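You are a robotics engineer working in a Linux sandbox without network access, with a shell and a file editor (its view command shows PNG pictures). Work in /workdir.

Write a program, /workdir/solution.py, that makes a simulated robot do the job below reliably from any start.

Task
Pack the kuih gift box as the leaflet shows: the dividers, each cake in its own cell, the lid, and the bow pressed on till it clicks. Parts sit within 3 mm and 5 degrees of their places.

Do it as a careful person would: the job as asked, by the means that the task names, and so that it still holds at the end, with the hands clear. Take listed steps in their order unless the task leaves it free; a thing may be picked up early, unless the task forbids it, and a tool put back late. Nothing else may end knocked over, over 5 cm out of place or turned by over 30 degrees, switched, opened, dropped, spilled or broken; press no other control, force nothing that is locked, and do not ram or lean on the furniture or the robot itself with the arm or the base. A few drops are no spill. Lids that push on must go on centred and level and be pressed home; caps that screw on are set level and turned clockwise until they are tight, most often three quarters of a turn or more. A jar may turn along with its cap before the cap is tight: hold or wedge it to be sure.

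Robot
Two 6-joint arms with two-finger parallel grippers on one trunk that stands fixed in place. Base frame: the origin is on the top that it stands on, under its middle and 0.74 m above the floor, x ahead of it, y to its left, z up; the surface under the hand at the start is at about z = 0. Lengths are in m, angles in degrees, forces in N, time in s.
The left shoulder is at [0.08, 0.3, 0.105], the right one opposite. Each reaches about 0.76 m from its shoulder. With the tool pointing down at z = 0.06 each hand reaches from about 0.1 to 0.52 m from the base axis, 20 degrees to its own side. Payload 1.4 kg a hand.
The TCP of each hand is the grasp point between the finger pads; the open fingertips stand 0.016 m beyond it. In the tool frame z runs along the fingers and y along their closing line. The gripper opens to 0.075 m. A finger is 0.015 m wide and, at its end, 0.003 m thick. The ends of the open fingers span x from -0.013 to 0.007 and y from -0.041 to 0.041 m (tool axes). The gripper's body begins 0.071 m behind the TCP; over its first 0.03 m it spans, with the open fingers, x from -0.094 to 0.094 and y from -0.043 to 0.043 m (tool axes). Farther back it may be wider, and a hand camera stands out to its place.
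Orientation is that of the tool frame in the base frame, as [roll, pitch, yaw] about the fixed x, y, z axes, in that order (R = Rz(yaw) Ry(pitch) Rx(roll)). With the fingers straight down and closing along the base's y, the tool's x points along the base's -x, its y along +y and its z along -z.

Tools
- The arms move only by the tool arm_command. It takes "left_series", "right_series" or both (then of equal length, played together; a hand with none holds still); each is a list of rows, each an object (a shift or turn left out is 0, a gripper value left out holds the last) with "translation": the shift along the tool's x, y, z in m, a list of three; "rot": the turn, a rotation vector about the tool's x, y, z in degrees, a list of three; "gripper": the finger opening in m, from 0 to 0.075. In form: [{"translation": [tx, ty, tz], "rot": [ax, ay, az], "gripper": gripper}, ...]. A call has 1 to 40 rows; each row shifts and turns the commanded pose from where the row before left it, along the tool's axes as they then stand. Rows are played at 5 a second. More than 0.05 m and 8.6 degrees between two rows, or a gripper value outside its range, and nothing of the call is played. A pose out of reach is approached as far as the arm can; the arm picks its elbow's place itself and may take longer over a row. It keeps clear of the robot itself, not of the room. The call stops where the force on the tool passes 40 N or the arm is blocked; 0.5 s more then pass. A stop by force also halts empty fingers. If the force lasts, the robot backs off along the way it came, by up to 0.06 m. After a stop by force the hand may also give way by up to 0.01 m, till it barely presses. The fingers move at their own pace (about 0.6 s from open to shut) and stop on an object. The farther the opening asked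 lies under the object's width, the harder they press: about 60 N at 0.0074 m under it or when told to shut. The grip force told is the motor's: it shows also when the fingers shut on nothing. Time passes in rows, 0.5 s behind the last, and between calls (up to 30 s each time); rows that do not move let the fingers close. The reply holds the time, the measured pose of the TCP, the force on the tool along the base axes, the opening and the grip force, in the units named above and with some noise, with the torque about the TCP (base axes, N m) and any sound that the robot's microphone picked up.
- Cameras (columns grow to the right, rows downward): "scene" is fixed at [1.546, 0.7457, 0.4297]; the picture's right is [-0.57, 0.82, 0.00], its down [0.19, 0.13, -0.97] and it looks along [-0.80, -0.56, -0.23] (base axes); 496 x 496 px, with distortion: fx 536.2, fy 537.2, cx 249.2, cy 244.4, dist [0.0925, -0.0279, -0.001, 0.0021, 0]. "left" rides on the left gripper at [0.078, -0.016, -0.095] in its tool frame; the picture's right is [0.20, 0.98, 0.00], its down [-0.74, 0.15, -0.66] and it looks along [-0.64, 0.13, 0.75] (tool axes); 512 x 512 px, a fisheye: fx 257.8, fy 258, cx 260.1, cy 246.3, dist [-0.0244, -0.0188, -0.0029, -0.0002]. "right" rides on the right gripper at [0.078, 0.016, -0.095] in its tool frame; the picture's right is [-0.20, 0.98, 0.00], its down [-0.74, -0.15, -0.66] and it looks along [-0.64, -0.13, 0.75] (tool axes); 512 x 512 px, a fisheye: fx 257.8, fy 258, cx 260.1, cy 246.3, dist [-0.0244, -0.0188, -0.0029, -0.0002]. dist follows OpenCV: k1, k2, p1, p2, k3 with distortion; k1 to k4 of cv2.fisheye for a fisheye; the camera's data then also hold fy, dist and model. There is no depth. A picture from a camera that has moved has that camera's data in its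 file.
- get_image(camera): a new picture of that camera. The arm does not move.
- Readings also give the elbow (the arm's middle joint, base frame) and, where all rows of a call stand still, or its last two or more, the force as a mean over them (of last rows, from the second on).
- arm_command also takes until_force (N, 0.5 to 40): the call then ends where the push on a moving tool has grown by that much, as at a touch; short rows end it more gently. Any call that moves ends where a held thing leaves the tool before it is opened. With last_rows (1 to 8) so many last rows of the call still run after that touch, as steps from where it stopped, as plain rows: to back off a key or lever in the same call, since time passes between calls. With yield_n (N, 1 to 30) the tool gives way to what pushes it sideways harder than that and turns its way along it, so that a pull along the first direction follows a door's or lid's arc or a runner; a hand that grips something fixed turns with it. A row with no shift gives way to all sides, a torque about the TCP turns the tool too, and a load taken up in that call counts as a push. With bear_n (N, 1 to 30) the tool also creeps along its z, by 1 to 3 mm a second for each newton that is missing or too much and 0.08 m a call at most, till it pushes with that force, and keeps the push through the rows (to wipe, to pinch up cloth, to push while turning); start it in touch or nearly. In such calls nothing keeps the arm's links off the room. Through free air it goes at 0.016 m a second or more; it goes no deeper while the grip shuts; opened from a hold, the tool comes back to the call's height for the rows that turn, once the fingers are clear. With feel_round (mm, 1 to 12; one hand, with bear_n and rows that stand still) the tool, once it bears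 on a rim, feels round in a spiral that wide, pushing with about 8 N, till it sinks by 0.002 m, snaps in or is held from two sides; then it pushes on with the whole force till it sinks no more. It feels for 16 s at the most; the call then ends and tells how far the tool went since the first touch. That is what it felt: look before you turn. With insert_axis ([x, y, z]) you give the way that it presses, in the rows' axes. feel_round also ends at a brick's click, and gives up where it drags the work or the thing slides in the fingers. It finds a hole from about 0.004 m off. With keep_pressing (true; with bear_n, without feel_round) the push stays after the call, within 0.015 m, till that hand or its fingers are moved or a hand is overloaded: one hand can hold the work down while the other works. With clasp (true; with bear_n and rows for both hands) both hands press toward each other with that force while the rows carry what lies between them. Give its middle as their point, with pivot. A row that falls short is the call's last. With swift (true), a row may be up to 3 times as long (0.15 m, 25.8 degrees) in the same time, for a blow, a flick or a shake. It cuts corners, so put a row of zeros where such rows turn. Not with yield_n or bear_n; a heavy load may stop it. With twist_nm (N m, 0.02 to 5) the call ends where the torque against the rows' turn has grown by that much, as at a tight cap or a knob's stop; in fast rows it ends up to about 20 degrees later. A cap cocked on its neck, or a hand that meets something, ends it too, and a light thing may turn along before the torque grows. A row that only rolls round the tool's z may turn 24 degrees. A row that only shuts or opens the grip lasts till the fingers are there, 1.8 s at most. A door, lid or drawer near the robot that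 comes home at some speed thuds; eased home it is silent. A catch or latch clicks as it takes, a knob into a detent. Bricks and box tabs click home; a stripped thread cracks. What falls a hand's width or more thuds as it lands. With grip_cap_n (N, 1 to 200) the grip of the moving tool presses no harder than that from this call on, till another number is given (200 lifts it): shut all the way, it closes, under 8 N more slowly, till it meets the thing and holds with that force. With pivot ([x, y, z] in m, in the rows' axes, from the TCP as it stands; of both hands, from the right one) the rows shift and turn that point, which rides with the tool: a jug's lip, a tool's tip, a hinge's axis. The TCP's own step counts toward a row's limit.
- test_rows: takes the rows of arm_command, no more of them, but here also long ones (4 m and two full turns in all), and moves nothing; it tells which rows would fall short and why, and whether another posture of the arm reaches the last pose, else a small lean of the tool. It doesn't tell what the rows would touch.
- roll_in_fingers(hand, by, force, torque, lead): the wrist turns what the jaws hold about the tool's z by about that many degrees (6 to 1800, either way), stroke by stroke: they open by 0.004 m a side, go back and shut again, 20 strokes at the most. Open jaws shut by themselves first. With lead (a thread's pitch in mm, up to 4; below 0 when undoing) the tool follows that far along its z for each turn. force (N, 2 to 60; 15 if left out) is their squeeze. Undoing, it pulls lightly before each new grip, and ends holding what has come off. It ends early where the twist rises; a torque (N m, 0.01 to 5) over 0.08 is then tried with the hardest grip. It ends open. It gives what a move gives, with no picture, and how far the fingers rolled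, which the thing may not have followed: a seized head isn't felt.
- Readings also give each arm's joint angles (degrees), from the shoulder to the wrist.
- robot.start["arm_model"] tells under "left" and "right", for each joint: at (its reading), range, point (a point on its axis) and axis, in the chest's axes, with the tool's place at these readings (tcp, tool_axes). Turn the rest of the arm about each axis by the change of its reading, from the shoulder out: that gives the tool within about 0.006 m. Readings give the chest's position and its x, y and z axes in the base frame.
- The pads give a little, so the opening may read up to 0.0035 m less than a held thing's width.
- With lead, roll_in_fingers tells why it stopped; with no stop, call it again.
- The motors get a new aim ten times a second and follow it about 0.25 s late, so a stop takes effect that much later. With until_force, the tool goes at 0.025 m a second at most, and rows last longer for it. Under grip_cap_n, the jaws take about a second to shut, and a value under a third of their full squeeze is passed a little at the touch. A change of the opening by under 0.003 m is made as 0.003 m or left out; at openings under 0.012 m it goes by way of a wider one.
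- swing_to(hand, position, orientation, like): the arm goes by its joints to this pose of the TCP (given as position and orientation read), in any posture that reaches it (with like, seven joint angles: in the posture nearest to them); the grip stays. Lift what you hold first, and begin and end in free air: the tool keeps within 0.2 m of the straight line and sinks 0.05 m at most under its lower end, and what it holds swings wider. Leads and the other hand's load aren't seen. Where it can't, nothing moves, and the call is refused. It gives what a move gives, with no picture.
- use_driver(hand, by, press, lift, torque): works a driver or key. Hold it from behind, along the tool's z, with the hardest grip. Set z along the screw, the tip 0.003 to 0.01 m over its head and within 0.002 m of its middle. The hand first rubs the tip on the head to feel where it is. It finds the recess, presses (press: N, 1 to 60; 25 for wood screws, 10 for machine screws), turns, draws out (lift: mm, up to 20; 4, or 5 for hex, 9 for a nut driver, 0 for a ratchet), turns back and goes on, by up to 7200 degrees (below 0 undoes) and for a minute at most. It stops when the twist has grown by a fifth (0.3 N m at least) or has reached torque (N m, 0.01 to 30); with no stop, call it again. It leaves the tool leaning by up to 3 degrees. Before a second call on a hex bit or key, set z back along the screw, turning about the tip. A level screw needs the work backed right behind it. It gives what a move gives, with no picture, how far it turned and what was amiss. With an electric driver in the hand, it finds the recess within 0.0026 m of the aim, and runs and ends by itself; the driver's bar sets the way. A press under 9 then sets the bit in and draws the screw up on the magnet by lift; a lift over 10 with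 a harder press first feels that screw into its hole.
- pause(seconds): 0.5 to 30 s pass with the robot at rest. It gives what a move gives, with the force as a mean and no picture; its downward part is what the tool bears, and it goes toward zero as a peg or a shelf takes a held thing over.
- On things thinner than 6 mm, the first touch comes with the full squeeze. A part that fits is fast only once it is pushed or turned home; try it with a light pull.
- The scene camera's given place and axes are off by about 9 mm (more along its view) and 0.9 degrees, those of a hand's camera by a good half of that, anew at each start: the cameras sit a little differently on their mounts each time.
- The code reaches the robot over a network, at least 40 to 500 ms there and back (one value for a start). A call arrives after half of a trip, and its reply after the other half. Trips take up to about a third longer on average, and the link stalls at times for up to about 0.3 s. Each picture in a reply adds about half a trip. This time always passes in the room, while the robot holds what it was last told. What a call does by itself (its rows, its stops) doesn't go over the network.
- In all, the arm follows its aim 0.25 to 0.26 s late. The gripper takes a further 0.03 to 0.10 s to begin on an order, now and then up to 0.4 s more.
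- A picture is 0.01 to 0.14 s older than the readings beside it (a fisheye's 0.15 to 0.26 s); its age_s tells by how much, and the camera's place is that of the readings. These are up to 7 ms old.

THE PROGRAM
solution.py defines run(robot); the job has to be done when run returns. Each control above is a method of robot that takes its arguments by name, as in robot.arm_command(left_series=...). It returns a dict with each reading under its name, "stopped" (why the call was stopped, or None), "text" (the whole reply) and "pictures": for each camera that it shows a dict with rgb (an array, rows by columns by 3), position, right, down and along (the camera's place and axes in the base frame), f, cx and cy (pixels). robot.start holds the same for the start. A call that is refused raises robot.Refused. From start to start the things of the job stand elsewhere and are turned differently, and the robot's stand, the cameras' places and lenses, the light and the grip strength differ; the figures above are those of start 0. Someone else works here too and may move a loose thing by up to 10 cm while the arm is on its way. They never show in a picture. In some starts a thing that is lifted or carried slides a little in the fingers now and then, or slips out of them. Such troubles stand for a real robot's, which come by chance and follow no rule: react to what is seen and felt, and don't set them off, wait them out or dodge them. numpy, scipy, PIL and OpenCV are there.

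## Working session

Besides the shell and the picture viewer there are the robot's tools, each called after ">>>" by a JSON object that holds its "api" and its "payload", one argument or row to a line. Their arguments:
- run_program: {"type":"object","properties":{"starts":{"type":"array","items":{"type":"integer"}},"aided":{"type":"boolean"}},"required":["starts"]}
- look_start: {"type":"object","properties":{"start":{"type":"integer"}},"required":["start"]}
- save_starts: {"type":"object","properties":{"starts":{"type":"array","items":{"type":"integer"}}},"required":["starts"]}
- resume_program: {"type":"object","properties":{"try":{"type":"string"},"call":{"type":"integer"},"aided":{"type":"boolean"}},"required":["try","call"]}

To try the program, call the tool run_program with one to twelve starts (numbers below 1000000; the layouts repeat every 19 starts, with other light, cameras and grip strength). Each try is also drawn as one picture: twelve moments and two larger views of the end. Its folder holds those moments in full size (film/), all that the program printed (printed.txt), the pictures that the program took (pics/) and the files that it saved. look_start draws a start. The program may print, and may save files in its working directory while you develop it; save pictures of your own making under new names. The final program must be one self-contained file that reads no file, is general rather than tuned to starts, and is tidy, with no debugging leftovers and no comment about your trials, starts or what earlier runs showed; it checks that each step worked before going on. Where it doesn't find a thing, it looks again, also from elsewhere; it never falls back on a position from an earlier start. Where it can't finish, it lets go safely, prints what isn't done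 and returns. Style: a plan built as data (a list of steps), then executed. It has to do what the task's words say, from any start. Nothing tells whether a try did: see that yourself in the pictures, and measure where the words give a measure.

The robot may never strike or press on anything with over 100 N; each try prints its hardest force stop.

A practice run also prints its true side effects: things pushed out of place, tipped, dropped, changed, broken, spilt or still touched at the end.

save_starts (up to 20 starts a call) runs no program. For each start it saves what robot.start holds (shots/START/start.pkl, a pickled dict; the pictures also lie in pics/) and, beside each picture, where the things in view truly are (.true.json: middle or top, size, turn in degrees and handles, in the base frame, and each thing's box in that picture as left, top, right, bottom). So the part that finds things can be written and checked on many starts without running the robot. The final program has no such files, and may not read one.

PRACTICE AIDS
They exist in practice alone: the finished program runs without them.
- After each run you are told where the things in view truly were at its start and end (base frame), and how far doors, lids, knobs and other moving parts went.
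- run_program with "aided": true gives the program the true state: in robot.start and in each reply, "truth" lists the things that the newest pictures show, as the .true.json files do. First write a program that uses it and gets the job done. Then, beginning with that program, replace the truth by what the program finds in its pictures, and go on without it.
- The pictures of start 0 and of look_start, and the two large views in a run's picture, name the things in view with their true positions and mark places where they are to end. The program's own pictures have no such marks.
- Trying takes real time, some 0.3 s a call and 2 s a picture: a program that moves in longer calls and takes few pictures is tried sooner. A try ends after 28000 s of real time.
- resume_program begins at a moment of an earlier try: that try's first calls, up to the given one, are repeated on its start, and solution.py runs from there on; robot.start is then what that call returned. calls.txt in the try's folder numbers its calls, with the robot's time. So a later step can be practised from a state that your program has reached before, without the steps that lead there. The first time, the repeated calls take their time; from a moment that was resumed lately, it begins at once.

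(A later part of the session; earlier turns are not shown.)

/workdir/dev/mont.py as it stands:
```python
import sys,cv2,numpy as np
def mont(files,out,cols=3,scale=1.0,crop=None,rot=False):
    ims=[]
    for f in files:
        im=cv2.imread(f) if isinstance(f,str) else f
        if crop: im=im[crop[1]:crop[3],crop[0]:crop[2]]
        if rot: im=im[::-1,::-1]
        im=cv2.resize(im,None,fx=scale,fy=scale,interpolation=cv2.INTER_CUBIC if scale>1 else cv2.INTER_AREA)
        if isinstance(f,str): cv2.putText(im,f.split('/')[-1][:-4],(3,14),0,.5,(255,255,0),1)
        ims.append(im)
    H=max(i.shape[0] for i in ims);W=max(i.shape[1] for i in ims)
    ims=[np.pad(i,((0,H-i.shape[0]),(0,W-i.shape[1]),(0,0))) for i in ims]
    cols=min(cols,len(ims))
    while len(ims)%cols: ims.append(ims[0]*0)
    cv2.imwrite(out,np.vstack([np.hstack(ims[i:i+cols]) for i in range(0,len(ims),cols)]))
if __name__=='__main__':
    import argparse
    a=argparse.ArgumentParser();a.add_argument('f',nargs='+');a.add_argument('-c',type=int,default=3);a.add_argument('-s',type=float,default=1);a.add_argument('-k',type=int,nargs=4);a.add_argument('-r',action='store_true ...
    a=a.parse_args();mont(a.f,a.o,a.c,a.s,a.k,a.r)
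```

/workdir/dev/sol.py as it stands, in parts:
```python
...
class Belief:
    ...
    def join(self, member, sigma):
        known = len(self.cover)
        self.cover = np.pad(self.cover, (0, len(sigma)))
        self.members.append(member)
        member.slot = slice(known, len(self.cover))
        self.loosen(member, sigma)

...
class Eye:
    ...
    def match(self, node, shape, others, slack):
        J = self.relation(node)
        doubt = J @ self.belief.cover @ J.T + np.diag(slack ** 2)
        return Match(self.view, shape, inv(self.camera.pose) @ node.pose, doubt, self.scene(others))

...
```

```bash
cd /workdir/runs/026_start2; grep -E "SITS|WAY|SETB" log.txt | head -16; grep -B3 -E "SETBACK the arm" log.txt | cut -c1-200;  sed -n '/CK 8/,$p' log.txt | cut -c1-200 | head -32
```

```text
WAY yellow cake right 1.7 tilt 20 at [ 3.9 -0.  21.5]
SETBACK the arm was stopped on its way
WAY yellow cake right 2.6 tilt 20 at [-0.  -3.9 21.5]
SITS yellow cake True [-0.2  1.2  0.1] 0.1 0.1
WAY pink cake right 1.1 tilt 20 at [ 3.9 -0.  21.5]
SITS pink cake True [0.7 0.  0.2] 0.1 0.0
WAY blue cake right 1.9 tilt 28 at [ 4.6 -0.  21.6]
SITS blue cake True [-0.8  0.4  0.3] 0.1 -0.3
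WAY red cake right 1.4 tilt 20 at [ 3.8  1.  20. ]
SITS red cake True [0.  0.1 0.2] 0.1 30.1
WAY green cake right 1.1 tilt 20 at [ 3.9 -0.  21.5]
SETBACK the hand was stopped
WAY green cake right 0.7 tilt 20 at [ 4.2  0.  20.9]
SETBACK the green cake is not seen
WAY green cake right 0.7 tilt 20 at [ 4.2  0.  20.9]
SETBACK the green cake is not seen
look 44 right yc:98/126/3618/104  inhand [   2.    -0.2   18.7 -177.2    0.2   31.4]
  137 t228 l 4 p [256.6 336.9 325.9] lag [-0.4  0.8  0.2] F [-0.8 -0.5 -3.9] w15.0 g0.0   miss [ 2.2  0.6 -1.1] 0.4
  138 t230 r 20 p [ 533.8 -400.4   90.9] lag [-302.1  124.5  -17.4] F [-0.4  0.3  0.1] w28.1 g0.0 stopped in row 3 (right hand): the held thing left the tool; the commanded pose is now the measured on
SETBACK the arm was stopped on its way
CK 8 223
WAY green cake right 1.1 tilt 20 at [ 3.9 -0.  21.5]
  224 t367 r 10 p [ 509.2 -377.5   78.4] lag [-0.5 -3.1 -0.9] F [-5.3  1.7 -2.1] w49.6 g0.0   miss [ 0.   2.6 -1.2] 0.2
look 70 right gc:92/80/2893/114  
  226 t370 r 7 p [ 516.6 -379.3   41.1] lag [ 0.2  0.6 -4.2] F [0.3 0.2 1.4] w49.6 g0.1   miss [-0.4 -0.4  1. ] 0.2
look 71 right gc:96/102/4152/116  
  228 t372 r 4 p [ 518.  -379.3   25.9] lag [-0.2  1.7 -3.8] F [-0.  -0.5  1.4] w49.6 g0.0   miss [ 0.  -0.6  0.6] 0.2
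  229 t373 r 3 p [ 518.1 -377.7   25.1] lag [ 0.1  1.  -1.1] F [ 2.5 -0.8  0.6] w49.6 g0.0   miss [ 0.   0.2 -0.2] 0.1
  230 t375 r 2 p [ 517.8 -377.8   24.7] lag [ 0.6  1.2 -0.7] F [ 0.4 -0.3  0.1] w31.0 g2.6  
  231 t376 r 2 p [ 517.8 -377.8   24.7] lag [ 0.6  1.2 -0.7] F [0.1 0.1 0.2] w31.0 g2.9  
  232 t379 r 8 p [ 514.7 -377.1   63.7] lag [ 3.1  0.6 14.2] F [-0.3 -0.3  0.1] w27.3 g4.5 stopped in row 7 (right hand): the held thing left the tool; the commanded pose is now the measured one stopp
SETBACK the hand was stopped
  233 t380 r 2 p [ 514.7 -377.    63.8] lag [ 0.  -0.1 -0.1] F [-0.   0.1 -0.2] w27.3 g4.1  
  234 t382 r 7 p [ 513.1 -376.2  112.2] lag [ 1.2 -0.3 -0.6] F [-11.3   1.3  -4.9] w27.3 g4.5   miss [-1.4  0.8 -1.5] 0.3
WAY green cake right 0.7 tilt 20 at [ 4.2  0.  20.9]
  235 t386 r 17 p [ 268.6 -225.3   77.4] lag [0.9 0.7 0.2] F [2.4 0.2 0.8] w27.3 g3.9   miss [-0.4 -0.6  0.5] 0.4
look 72 right gc:9/178/3300/45 box:73/550/15025/132 MISSED gc inhand [   3.2    0.    21.1 -177.3    0.    31.1]
SETBACK the green cake is not seen
  237 t388 r 2 p [ 268.1 -225.4   77.1] lag [0.9 0.6 0.4] F [ 1.3 -0.1  0.4] w27.3 g4.1  
WAY green cake right 0.7 tilt 20 at [ 4.2  0.  20.9]
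  238 t389 r 3 p [ 267.  -225.3   75.2] lag [1.5 0.2 0.9] F [-1.1 -1.  -0.4] w27.3 g3.8   miss [-1.7 -0.4 -1.5] 0.4
look 73 right gc:6/190/3417/52 box:72/550/15335/131 MISSED gc inhand [   3.2    0.    21.1 -177.3    0.    31.1]
SETBACK the green cake is not seen
  240 t391 r 2 p [ 267.1 -225.1   75.3] lag [1.  0.1 0.4] F [-0.3 -0.3 -0.2] w27.3 g3.9  
WAY green cake right 0.7 tilt 20 at [ 4.2  0.  20.9]
  241 t392 r 3 p [ 268.3 -224.1   75.9] lag [1.5 0.5 1.2] F [-0.1  0.6 -1.7] w27.3 g3.8   miss [-0.3  0.1 -0.9] 0.3
look 74 right gc:6/188/3452/52 box:72/545/15025/133 MISSED gc inhand [   3.2    0.    21.1 -177.3    0.    31.1]
SETBACK the green cake is not seen
  243 t394 r 2 p [ 268.2 -224.    75.8] lag [1.4 0.4 0.9] F [-0.2  0.1 -0.9] w27.3 g4.4  
WAY green cake right 0.7 tilt 20 at [ 4.2  0.  20.9]
  244 t395 r 3 p [ 269.3 -224.5   76.8] lag [ 1.2 -0.9  1.8] F [ 0.4  0.8 -1.6] w27.3 g4.4   miss [0.6 0.3 0.1] 0.2
look 75 right gc:10/182/3297/45 box:75/550/14990/132 MISSED gc,yd inhand [   3.2    0.    21.1 -177.3    0.    31.1]
```

```bash
cd /workdir/runs/026_start2; grep -A6 -E "SETBACK the arm" log.txt | cut -c1-200; python3 ../../dev/mont.py L044.jpg L045.jpg L071.jpg L072.jpg -c 2 -s 1.1 -k 180 330 850 850
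```

```text
SETBACK the arm was stopped on its way
  139 t231 r 2 p [ 533.8 -400.4   91. ] lag [ 0.   0.  -0.1] F [ 0.5 -0.2  0. ] w28.1 g0.1  
  140 t233 r 7 p [ 529.9 -406.8  102.8] lag [-1.  -2.8  2.4] F [-0.2 -0.2 -0.8] w28.1 g0.2   miss [ 0.9  1.1 -0.1] 0.3
look 45 right yc:82/190/2493/101  
WAY yellow cake right 2.6 tilt 20 at [-0.  -3.9 21.5]
  142 t237 r 14 p [ 543.  -396.6   75.6] lag [ 1.8 -0.9  2. ] F [-0.6 -0.2 -0.5] w49.9 g0.1   miss [-2.1  1.5 -4.3] 0.5
look 46 right yc:86/170/2632/101 MISSED pc 
```

View /workdir/dev/v.png

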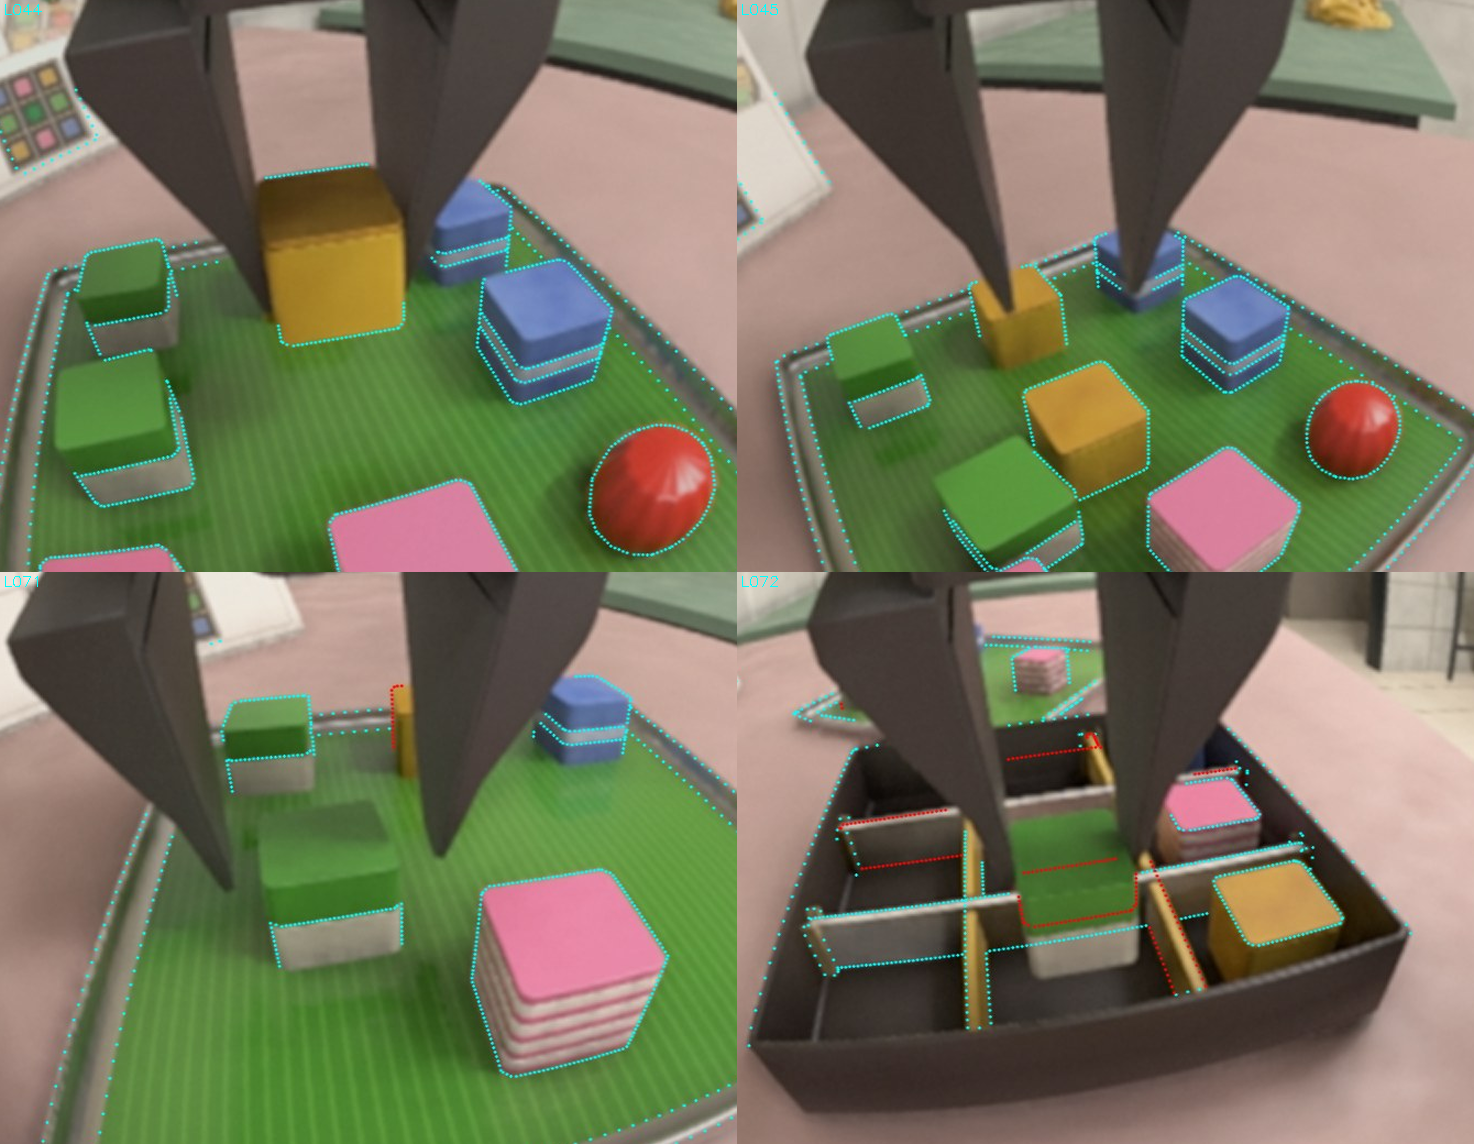

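```bash
cd /workdir/runs/026_start2; python3 - <<'E'
import re
o=[]
for l in open('log.txt'):
    m=re.match(r'\s+(\d+) t\d+ r .* w([\d.]+) g([\d.]+)(.*)',l)
    if m and 5<float(m[2])<38:o.append('%s:%s/%s%s'%(m[1],m[2],m[3],'!' if 'left the' in m[4] else ''))
    if l.startswith('WAY'):o.append('\n'+l[4:8])
print(' '.join(o)[:1800])
E
```

```text
yell 134:29.5/2.3 135:29.3/2.1 138:28.1/0.0! 139:28.1/0.1 140:28.1/0.2 
yell 149:28.5/2.6 150:28.5/2.5 152:28.5/2.2 154:28.5/2.3 156:28.5/2.8 157:28.5/2.3 158:28.6/2.6 
pink 168:28.3/2.9 169:28.3/3.1 171:28.3/2.6 173:28.3/2.9 175:28.3/2.9 176:28.3/2.5 177:28.3/2.6 178:28.3/3.2 
blue 190:29.0/2.6 191:29.0/2.6 193:28.8/2.3 195:29.0/3.1 197:29.0/2.6 198:29.0/2.3 199:29.0/2.4 200:28.8/2.1 
red  211:31.5/2.0 212:31.5/2.4 214:31.5/1.7 216:31.3/1.4 218:31.3/1.8 219:31.3/2.0 220:30.4/10.9 
gree 230:31.0/2.6 231:31.0/2.9 232:27.3/4.5! 233:27.3/4.1 234:27.3/4.5 
gree 235:27.3/3.9 237:27.3/4.1 
gree 238:27.3/3.8 240:27.3/3.9 
gree 241:27.3/3.8 243:27.3/4.4 
gree 244:27.3/4.4 246:27.3/4.3 
gree 247:27.3/4.2 249:27.3/3.8 
gree 250:27.3/3.6
```

```bash
cd /workdir/dev; ls; wc -l src/*.py; cat src/a_geometry.py src/b_things.py
```

```text
__pycache__
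arm0.py
arm1.py
arm2.py
base.py
box1.pkl
box1.py
box2.pkl
box2.py
build.py
col1.py
data.py
dbg.py
det1.py
ed.py
ev1.py
fing1.py
fing2.py
fing3.py
fing4.py
fr1.py
fr2.py
geo.py
geo2.py
harness.py
jl.py
jl2.py
k2.py
kin.py
lay.png
lay3.py
layouts.py
layouts2.py
leaf1.py
m0.png
m12.png
m18.png
m6.png
models.py
mont.py
o21.pkl
o26.pkl
off.py
plot.py
px.pkl
rec.py
rect.py
res.sh
rl.py
rp.py
sim.py
sol.py
src
stiff.py
sur1.py
t.py
tint1.py
v.png
vis.py
world.pkl
x1.py
x2.py
x3.py
x4.py
xf.py
xr.py
z.png
  190 src/a_geometry.py
  172 src/b_things.py
  278 src/c_seeing.py
  159 src/d_belief.py
   88 src/e_eye.py
  138 src/f_arm.py
  185 src/g_world.py
  154 src/h_moves.py
  224 src/i_ways.py
  278 src/j_work.py
   29 src/k_plan.py
 1895 total
import functools
import itertools
from dataclasses import dataclass

import cv2
import numpy as np
from scipy.sparse.csgraph import dijkstra
from scipy.spatial import ConvexHull
from scipy.spatial.transform import Rotation

DEBUG = False
MM = 0.001
DEG = np.pi / 180


# ---------------------------------------------------------------- rigid motions

def frame(p=(0, 0, 0), R=np.eye(3)):
    """The 4 x 4 pose with origin p and axes R; either may be a stack."""
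    p, R = np.asarray(p, float), np.asarray(R, float)
    T = np.zeros(np.broadcast_shapes(p.shape[:-1], R.shape[:-2]) + (4, 4))
    T[..., :3, :3], T[..., :3, 3], T[..., 3, 3] = R, p, 1
    return T


def about(axis, angle):
    """The turn about the x, y or z axis (0, 1, 2), as a pose."""
    angle = np.asarray(angle, float)
    T, i, j = np.zeros(angle.shape + (4, 4)), (axis + 1) % 3, (axis + 2) % 3
    T[..., axis, axis] = T[..., 3, 3] = 1
    T[..., i, i] = T[..., j, j] = np.cos(angle)
    T[..., j, i], T[..., i, j] = np.sin(angle), -np.sin(angle)
    return T


def shift(x=0., y=0., z=0.):
    return frame(np.stack(np.broadcast_arrays(x, y, z), -1))


def flat(x, y, yaw=0., z=0.):
    return shift(x, y, z) @ about(2, yaw)


def yaw_of(T):
    return np.arctan2(T[..., 1, 0], T[..., 0, 0])


def inv(T):
    R = np.swapaxes(T[..., :3, :3], -1, -2)
    return frame(-(R @ T[..., :3, 3:])[..., 0], R)


def apply(T, points):
    """Points (n x 3) carried by a pose, or by each of a stack of poses."""
    return np.asarray(points) @ np.swapaxes(T[..., :3, :3], -1, -2) + T[..., None, :3, 3]


def twist(x):
    """The pose for six numbers: a shift and a rotation vector."""
    x = np.array(x, float)
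    return frame(x[..., :3], Rotation.from_rotvec(x[..., 3:]).as_matrix())


def untwist(T):
    return np.concatenate([T[..., :3, 3], Rotation.from_matrix(T[..., :3, :3]).as_rotvec()], -1)


def apart(a, b):
    """The distance and the angle between two poses."""
    step = untwist(inv(a) @ b)
    return np.array([norm(step[:3]), norm(step[3:])])


def adjoint(T):
    """Carries a small twist from a pose's own axes to its parent's."""
    R, A = T[:3, :3], np.zeros((6, 6))
    A[:3, :3], A[3:, 3:], A[:3, 3:] = R, R, np.cross(T[:3, 3], R.T).T
    return A


def norm(v):
    return np.linalg.norm(v, axis=-1)


def unit(v):
    return v / (norm(v)[..., None] + 1e-12)


def wrap(angle, period=2 * np.pi):
    return (angle + period / 2) % period - period / 2


def spread(*values):
    """Six standard deviations, given in mm and degrees."""
    return np.array(values) * np.repeat([MM, DEG], 3)


# ---------------------------------------------------------------- shapes

class Shape:
    """A union of convex solids, each given as (stuff, corners in mm[, whether its outline is used])."""

    def __init__(self, solids):
        self.solids = solids
        self.stuff = np.array([STUFF.index(solid[0]) for solid in solids])
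        self.corners = [np.array(solid[1], float) * MM for solid in solids]
        planes, edges, owners = [], [], []
        for k, (solid, V) in enumerate(zip(solids, self.corners)):
            hull = ConvexHull(V)
            planes.append(np.unique(hull.equations.round(6) + 0., axis=0))
            for i, (triangle, neighbours) in enumerate(zip(hull.simplices, hull.neighbors)):
                for corner, j in enumerate(neighbours):
                    a, b = hull.equations[[i, j], :3]
                    if j > i and a @ b < .9999:
                        edges.append([*V[np.delete(triangle, corner)], a, b])
                        owners.append(k)
        self.planes = np.array([np.resize(p, (max(map(len, planes)), 4)) for p in planes])
        self.edges, self.owners = np.array(edges), np.array(owners)
        self.traced = np.array([len(solid) < 3 or solid[2] for solid in solids])
        every = np.concatenate(self.corners)
        self.low, self.high = every.min(0), every.max(0)
        self.middle, self.radius = (self.low + self.high) / 2, norm(self.high - self.low) / 2

    def hit(self, eye, rays):
        """How far along each ray the shape begins (inf if it is missed), and the stuff met there."""
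        far, stuff = np.full(len(rays), np.inf), np.zeros(len(rays), int)
        near = norm(np.cross(self.middle - eye, unit(rays))) < self.radius
        if near.any():
            slope = np.tensordot(rays[near], self.planes[..., :3], (1, 2))
            t = -(self.planes @ np.r_[eye, 1]) / np.where(slope == 0, 1e-12, slope)
            enter, leave = np.where(slope < 0, t, 0).max(-1), np.where(slope >= 0, t, np.inf).min(-1)
            enter = np.where((enter < leave) & (enter > 0), enter, np.inf)
            far[near], stuff[near] = enter.min(1), self.stuff[enter.argmin(1)]
        return far, stuff

    def gap(self, pose, balls):
        """The least room between the shape and each set of balls (x, y, z, radius), never overstated."""
        local = (balls[..., :3] - pose[:3, 3]) @ pose[:3, :3]
        far = norm(np.maximum(abs(local - self.middle) - (self.high - self.low) / 2, 0))
        near = far < balls[..., 3] + .03
        if near.any():
            sides = (np.tensordot(local[near], self.planes[..., :3], (1, 2)) + self.planes[..., 3]).max(-1).min(-1)
            far[near] = np.where(far[near] > 0, np.maximum(far[near], sides), sides)
        return (far - balls[..., 3]).min(-1)

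    def squeezed(self, axis, scale):
        """The shape as it is when it has given way along an axis."""
        squeeze = np.eye(3) + (scale - 1) * np.outer(axis, axis)
        return Shape([(stuff, np.array(corners) @ squeeze, *rest) for stuff, corners, *rest in self.solids])

    def balls(self):
        """Small balls strung along the shape's edges."""
        points = np.concatenate([np.linspace(a, b, int(norm(b - a) / .015) + 2) for a, b in self.edges[:, :2]])
        points = points[np.unique((points / .008).round(), axis=0, return_index=True)[1]]
        return np.insert(points, 3, MM, 1)


def carry(T, balls):
    centres = apply(T, balls[:, :3])
    return np.concatenate([centres, np.broadcast_to(balls[:, 3:], centres.shape[:-1] + (1,))], -1)


def between(start, end, parts):
    """Poses at these parts of the straight way from one pose to another."""
    parts = np.asarray(parts, float)[:, None]
    turn = twist(parts * untwist(frame(R=end[:3, :3] @ start[:3, :3].T)))[:, :3, :3]
    return frame(start[:3, 3] + parts * (end - start)[:3, 3], turn @ start[:3, :3])


def brick(xs, ys, zs):
    return list(itertools.product(xs, ys, zs))


def lathe(profile, sides=16):
    """Corners of a round solid with this (radius, height) profile."""
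    angles = np.arange(sides) * 2 * np.pi / sides
    grow = 2 / (1 + np.cos(np.pi / sides))
    return [(grow * r * np.cos(a), grow * r * np.sin(a), z) for r, z in profile for a in angles]


def slab(half, corner, zs):
    """Corners of a square layer with cut corners."""
    return [(sx * x, sy * y, z) for sx, sy, z in brick((1, -1), (1, -1), zs)
            for x, y in ((half, half - corner), (half - corner, half))]


def fourfold(solids):
    return [(stuff, apply(about(2, k * np.pi / 2), corners), *rest)
            for k in range(4) for stuff, corners, *rest in solids]
# Colours as they look where the table has the first of them.
COLOUR = dict(table=(185, 150, 140), far=(170, 168, 152), hand=(55, 52, 50), card=(50, 47, 44), floor=(58, 55, 52),
              rib=(140, 122, 75), wood=(100, 70, 36), lemon=(165, 122, 38), white=(175, 168, 152),
              gold=(175, 130, 45), steel=(130, 122, 115), leaf=(58, 98, 35), pink=(205, 100, 135),
              yellow=(160, 115, 30), blue=(78, 98, 158), green=(74, 135, 48), red=(160, 40, 28),
              rice=(125, 122, 102), shade=(60, 55, 45), ribbon=(32, 100, 55), paper=(205, 203, 190), print=(95, 92, 82))
STUFF = list(COLOUR)

PITCH = 61 * MM            # from cell to cell of the box
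FLOOR = 6 * MM             # top of the box's floor
RIM = 38 * MM
LENGTH = 179 * MM          # of a divider
HEIGHT = 22 * MM
LID_SEAT = 26 * MM         # the lid's lower edge when it is on
LID_TOP = 16 * MM
STUD_FOOT = 17.6 * MM      # where the bow rests, over the lid's lower edge


def box_shape():
    wall = [(x, side * y, z) for side in (1, -1) for z in (3, 37.5) for x, y in ((90, 90), (92.6, 91), (91.8, 91.8))]
    ribs = [('rib', [(x, slot + side * y, z) for x in (85.2, 90)
                     for y, z in ((2.1, 6), (5, 6), (2.1, 24.8), (4.4, 29.8), (5, 29.8))])
            for slot in (-30.5, 30.5) for side in (1, -1)]
    return Shape([('floor', brick((-90, 90), (-90, 90), (0, 6)), False)] + fourfold([('card', wall)] + ribs))


def divider_shape(stuff):
    return Shape([(stuff, [(side * x, y, z) for side in (1, -1) for y in (-1.5, 1.5)
                           for x, z in ((87, 0), (89.5, 2.3), (89.5, 20.5), (88, 22))])])


def rack_shape():
    blocks = [('wood', brick((x - 8, x + 8), (y - 5, y + 5), (6, 13.5)), False) for x in (-65, 65) for y in (-48, -16, 16, 48)]
    return Shape([('wood', brick((-76.4, 76.4), (-62.8, 55.8), (0, 6)))] + blocks)


def cake_shape(*layers):
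    return Shape([(stuff, slab(16, 2.1, zs)) for stuff, zs in layers])


def on_leaflet(u, v, out=0):
    """The point u mm from the leaflet's left edge and v mm up from its foot; x points out of its face."""
    return out - .485 * v, u - 214, .875 * v


STEP_PICTURES = [[(u + 102.5 * (k % 4), v - 88 * (k // 4)) for u, v in ((46, 249), (98, 237), (77, 191), (24, 207))]
                 for k in range(7)]
PICTURES = STEP_PICTURES + [[(90, 87), (158, 72), (133, 12), (66, 32)], [(283, 12), (352, 12), (352, 81), (283, 81)]]


def leaflet_shape():
    board = [on_leaflet(*corner) for corner in brick((0, 428), (0, 303), (-3, 0))]
    return Shape([('paper', board)] + [('print', [on_leaflet(u, v, out) for u, v in picture for out in (0, .3)])
                                       for picture in PICTURES])


# A finger from its tip back: tool z, x of its back edge, and y of its inner and outer faces (mm).
FINGER = [(14, -1, .2, 2.7), (8, -10, .2, 3.8), (0, -17, .2, 5.3), (-9, -25.6, .8, 6.7), (-16, -31.7, 1.2, 8.7),
          (-28, -43, 2, 13.8), (-40, -52, 2.5, 18.7), (-49, -58, 2.5, 22.5), (-72, -75, 2.5, 24)]
FRONT = 7                  # tool x of the fingers' front faces (mm)


@functools.lru_cache(64)
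def hand_shape(opening):
    """The gripper at an opening given in mm."""
    fingers = [('hand', [(x, side * (opening / 2 + y), z) for z, back, inner, outer in FINGER[i:i + 2]
                         for x, y in ((FRONT, 0), (FRONT, outer), (back, inner), (back, inner + 1))], i < 7)
               for side in (1, -1) for i in range(len(FINGER) - 1)]
    return Shape(fingers + [('hand', brick((-90, 8), (-70, 70), (-112, -64)), False),
                            ('hand', brick((-70, -7), (-32, 32), (-220, -112)), False)])


@functools.lru_cache(64)
def hand_balls(opening, camera_y):
    """Balls (x, y, z, radius) that fill the gripper and its camera at an opening given in mm."""
    table, balls = np.array(FINGER, float)[::-1], []
    for z in (13, 8, 2, -5, -13, -23, -36, -52):
        back, outer = (np.interp(z, table[:, 0], table[:, column]) for column in (1, 3))
        for x, r in ((FRONT - outer / 2, outer / 2), ((FRONT + back) / 2, outer / 3), (back + 2, 2)):
            balls += [(x, side * (opening / 2 + r), z, r) for side in (1, -1)]
    balls += [(x, y, -88, 24) for x in (-68, -44, -20) for y in (-35, 0, 35)]
    balls += [(-44, 0, -125, 36), (-44, 0, -166, 42), (-80, 0, -166, 32)]
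    balls += [(78, camera_y, -95, 16), (52, camera_y, -112, 11), (26, camera_y / 2, -122, 11), (4, 0, -128, 14)]
    return np.array(balls) * MM


SHAPES = {
    'box': box_shape(),
    'yellow divider': divider_shape('lemon'),
    'white divider': divider_shape('white'),
    'rack': rack_shape(),
    'leaflet': leaflet_shape(),
    'tray': Shape([('leaf', brick((-102, 102), (-102, 102), (0, 4)))] + fourfold(
        [('steel', [(x, side * (x - 2), z) for side in (1, -1) for x, z in ((102, 0), (102, 4), (109, 11), (112, 10))])])),
    'pink cake': cake_shape(('pink', (0, 28))),
    'yellow cake': cake_shape(('yellow', (0, 28))),
    'blue cake': cake_shape(('blue', (0, 10)), ('rice', (10, 16)), ('blue', (16, 28))),
    'green cake': cake_shape(('rice', (0, 16)), ('green', (16, 28))),
    'red cake': Shape([('red', lathe([(15.9, 0), (17.5, 8), (16.7, 15), (13.4, 21), (5, 26)]))]),
    'lid': Shape(fourfold([('gold', [(x, side * x, z) for x in (88.8, 92.9) for side in (1, -1) for z in (16, 16.3)])])
                 + [('gold', lathe([(14.2, 16), (14.2, 17.6)])), ('gold', lathe([(7.8, 17.6), (7.8, 31.3), (6.8, 32.3)]))]),
    'bow': Shape([('ribbon', lathe([(12.3, 0), (12.3, 17.2)])),
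                  ('ribbon', lathe([(18, 17.2), (22.7, 22), (22.6, 27), (17, 32), (8, 36.8)]))]),
}

SLOTS = [('yellow divider', -48), ('yellow divider', -16), ('white divider', 16), ('white divider', 48)]
SHAPES['full rack'] = Shape(SHAPES['rack'].solids + [(stuff, np.add(corners, (0, y, 6)))
                                                     for kind, y in SLOTS for stuff, corners in SHAPES[kind].solids])

# In its cell a cake's sides are in the shade, and its top is what shows.
TOPS = {tint + ' cake': Shape([(tint, slab(16, 2.1, (27.5, 28))), ('shade', slab(16, 2.1, (0, 27.5)), False)])
        for tint in ('pink', 'yellow', 'blue', 'green')}

# What an arm has to keep clear of, where that is more than the eye makes out.
BULKS = {
    'lid': Shape([('gold', brick((-97, 97), (-97, 97), (0, 16))), ('gold', lathe([(8, 16), (8, 32)], 8))]),
    'leaflet': Shape([('paper', [on_leaflet(u, v, 2) for u in (-4, 432) for v in (0, 307)] + brick([-195], (-216, 216), [0])),
                      ('far', brick((-400, -245), (-1500, 1500), (0, 1500)))]),
    'red cake': Shape([('red', lathe([(17.5, 0), (17.5, 26)], 8))]),
    'bow': Shape([('ribbon', lathe([(12.3, 0), (22.7, 20), (22.7, 30), (8, 37)], 8))]),
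}
BULKS = SHAPES | BULKS
TRUNK = Shape([('hand', np.add(lathe([(50, 0), (50, 120)], 8), (30, 20, 0))),
               ('hand', np.add(lathe([(50, 120), (60, 900)], 8), (30, 20, 0)))]
              + [('hand', brick((0, 120), (y - 60, y + 60), (0, 90))) for y in (-300, 300)])


def square(half, z, count=4):
    """Points spread along the sides of a square."""
    side = [(half, y, z) for y in np.linspace(-half, half, 2 * count + 1)[1::2]]
    return np.concatenate([apply(about(2, k * np.pi / 2), side) for k in range(4)])


def ring(radius, z, count=12):
    return lathe([(radius, z)], count)


def cake_look(tint):
    return 0, [(tint, True, ring(7, 22, 6)), (tint, False, ring(36, 14))]


def divider_look(tint):
    along = np.linspace(-70, 70, 8)
    return 180, [(tint, True, [(0, 0, 14)]), (tint, True, brick(along, [0], [14])),
                 (tint, False, brick(along, (-25, 25), [14])), (tint, False, brick((-115, 115), [0], [14]))]


# How each kind is first spotted: the turn after which it repeats (0: no turn is tried), and rows of
# (tint, whether these points have it, points in mm). The first row holds for any turn.
LOOKS = {
    'box': (0, [('dark', True, ring(75, 25)), ('dark', False, ring(145, 19, 24))]),
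    'tray': (90, [('green', True, ring(40, 4) + ring(90, 4)), ('green', True, square(90, 4, 6)),
                  ('green', False, square(125, 8, 6))]),
    'full rack': (360, [('yellow', True, ring(30, 10)), ('yellow', True, brick((-50, -25, 0, 25, 50), (-48, -16), [20])),
                        ('pale', True, brick((-70, -35, 0, 35, 70), (16, 48), [22])),
                        ('table', True, brick((-115, 115), (-48, 0, 48), [10]) + brick((-50, 0, 50), (-90, 90), [8]))]),
    'lid': (90, [('yellow', True, ring(3, 24, 4)), ('gilt', True, square(91, 16, 8)), ('gilt', False, square(55, 16))]),
    'leaflet': (360, [('paper', True, [(-5, 0, 25)]), ('table', True, [(25, y, 0) for y in range(-200, 201, 50)]),
                      ('paper', False, [on_leaflet(*np.mean(picture, 0)) for picture in PICTURES]),
                      ('paper', True, [on_leaflet(*np.mean(picture, 0) + (du, 0)) for picture in PICTURES
                                       for du in (-50, 50)])]),
    'bow': (0, [('ribbon', True, ring(10, 25, 6)), ('ribbon', False, ring(42, 20))]),
    'green cake': (0, [('green', True, ring(7, 28, 6)), ('pale', True, brick([17], (-8, 0, 8), (5, 9, 13))),
                       ('bright', True, ring(7, 28, 6))]),
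    **{tint + ' cake': cake_look(tint) for tint in ('pink', 'yellow', 'blue', 'red')},
    'yellow divider': divider_look('yellow'),
    'white divider': divider_look('pale'),
}
# The tint of each stuff, and the share of its pixels that usually shows it.
TINT_OF = dict(card=('dark', .7), lemon=('yellow', .9), white=('pale', .7), gold=('gilt', .55), leaf=('green', .7),
               pink=('pink', .55), yellow=('yellow', .95), blue=('blue', .9), green=('green', .9), rice=('pale', .7),
               red=('red', .85), ribbon=('ribbon', .8), paper=('pale', .95))
```

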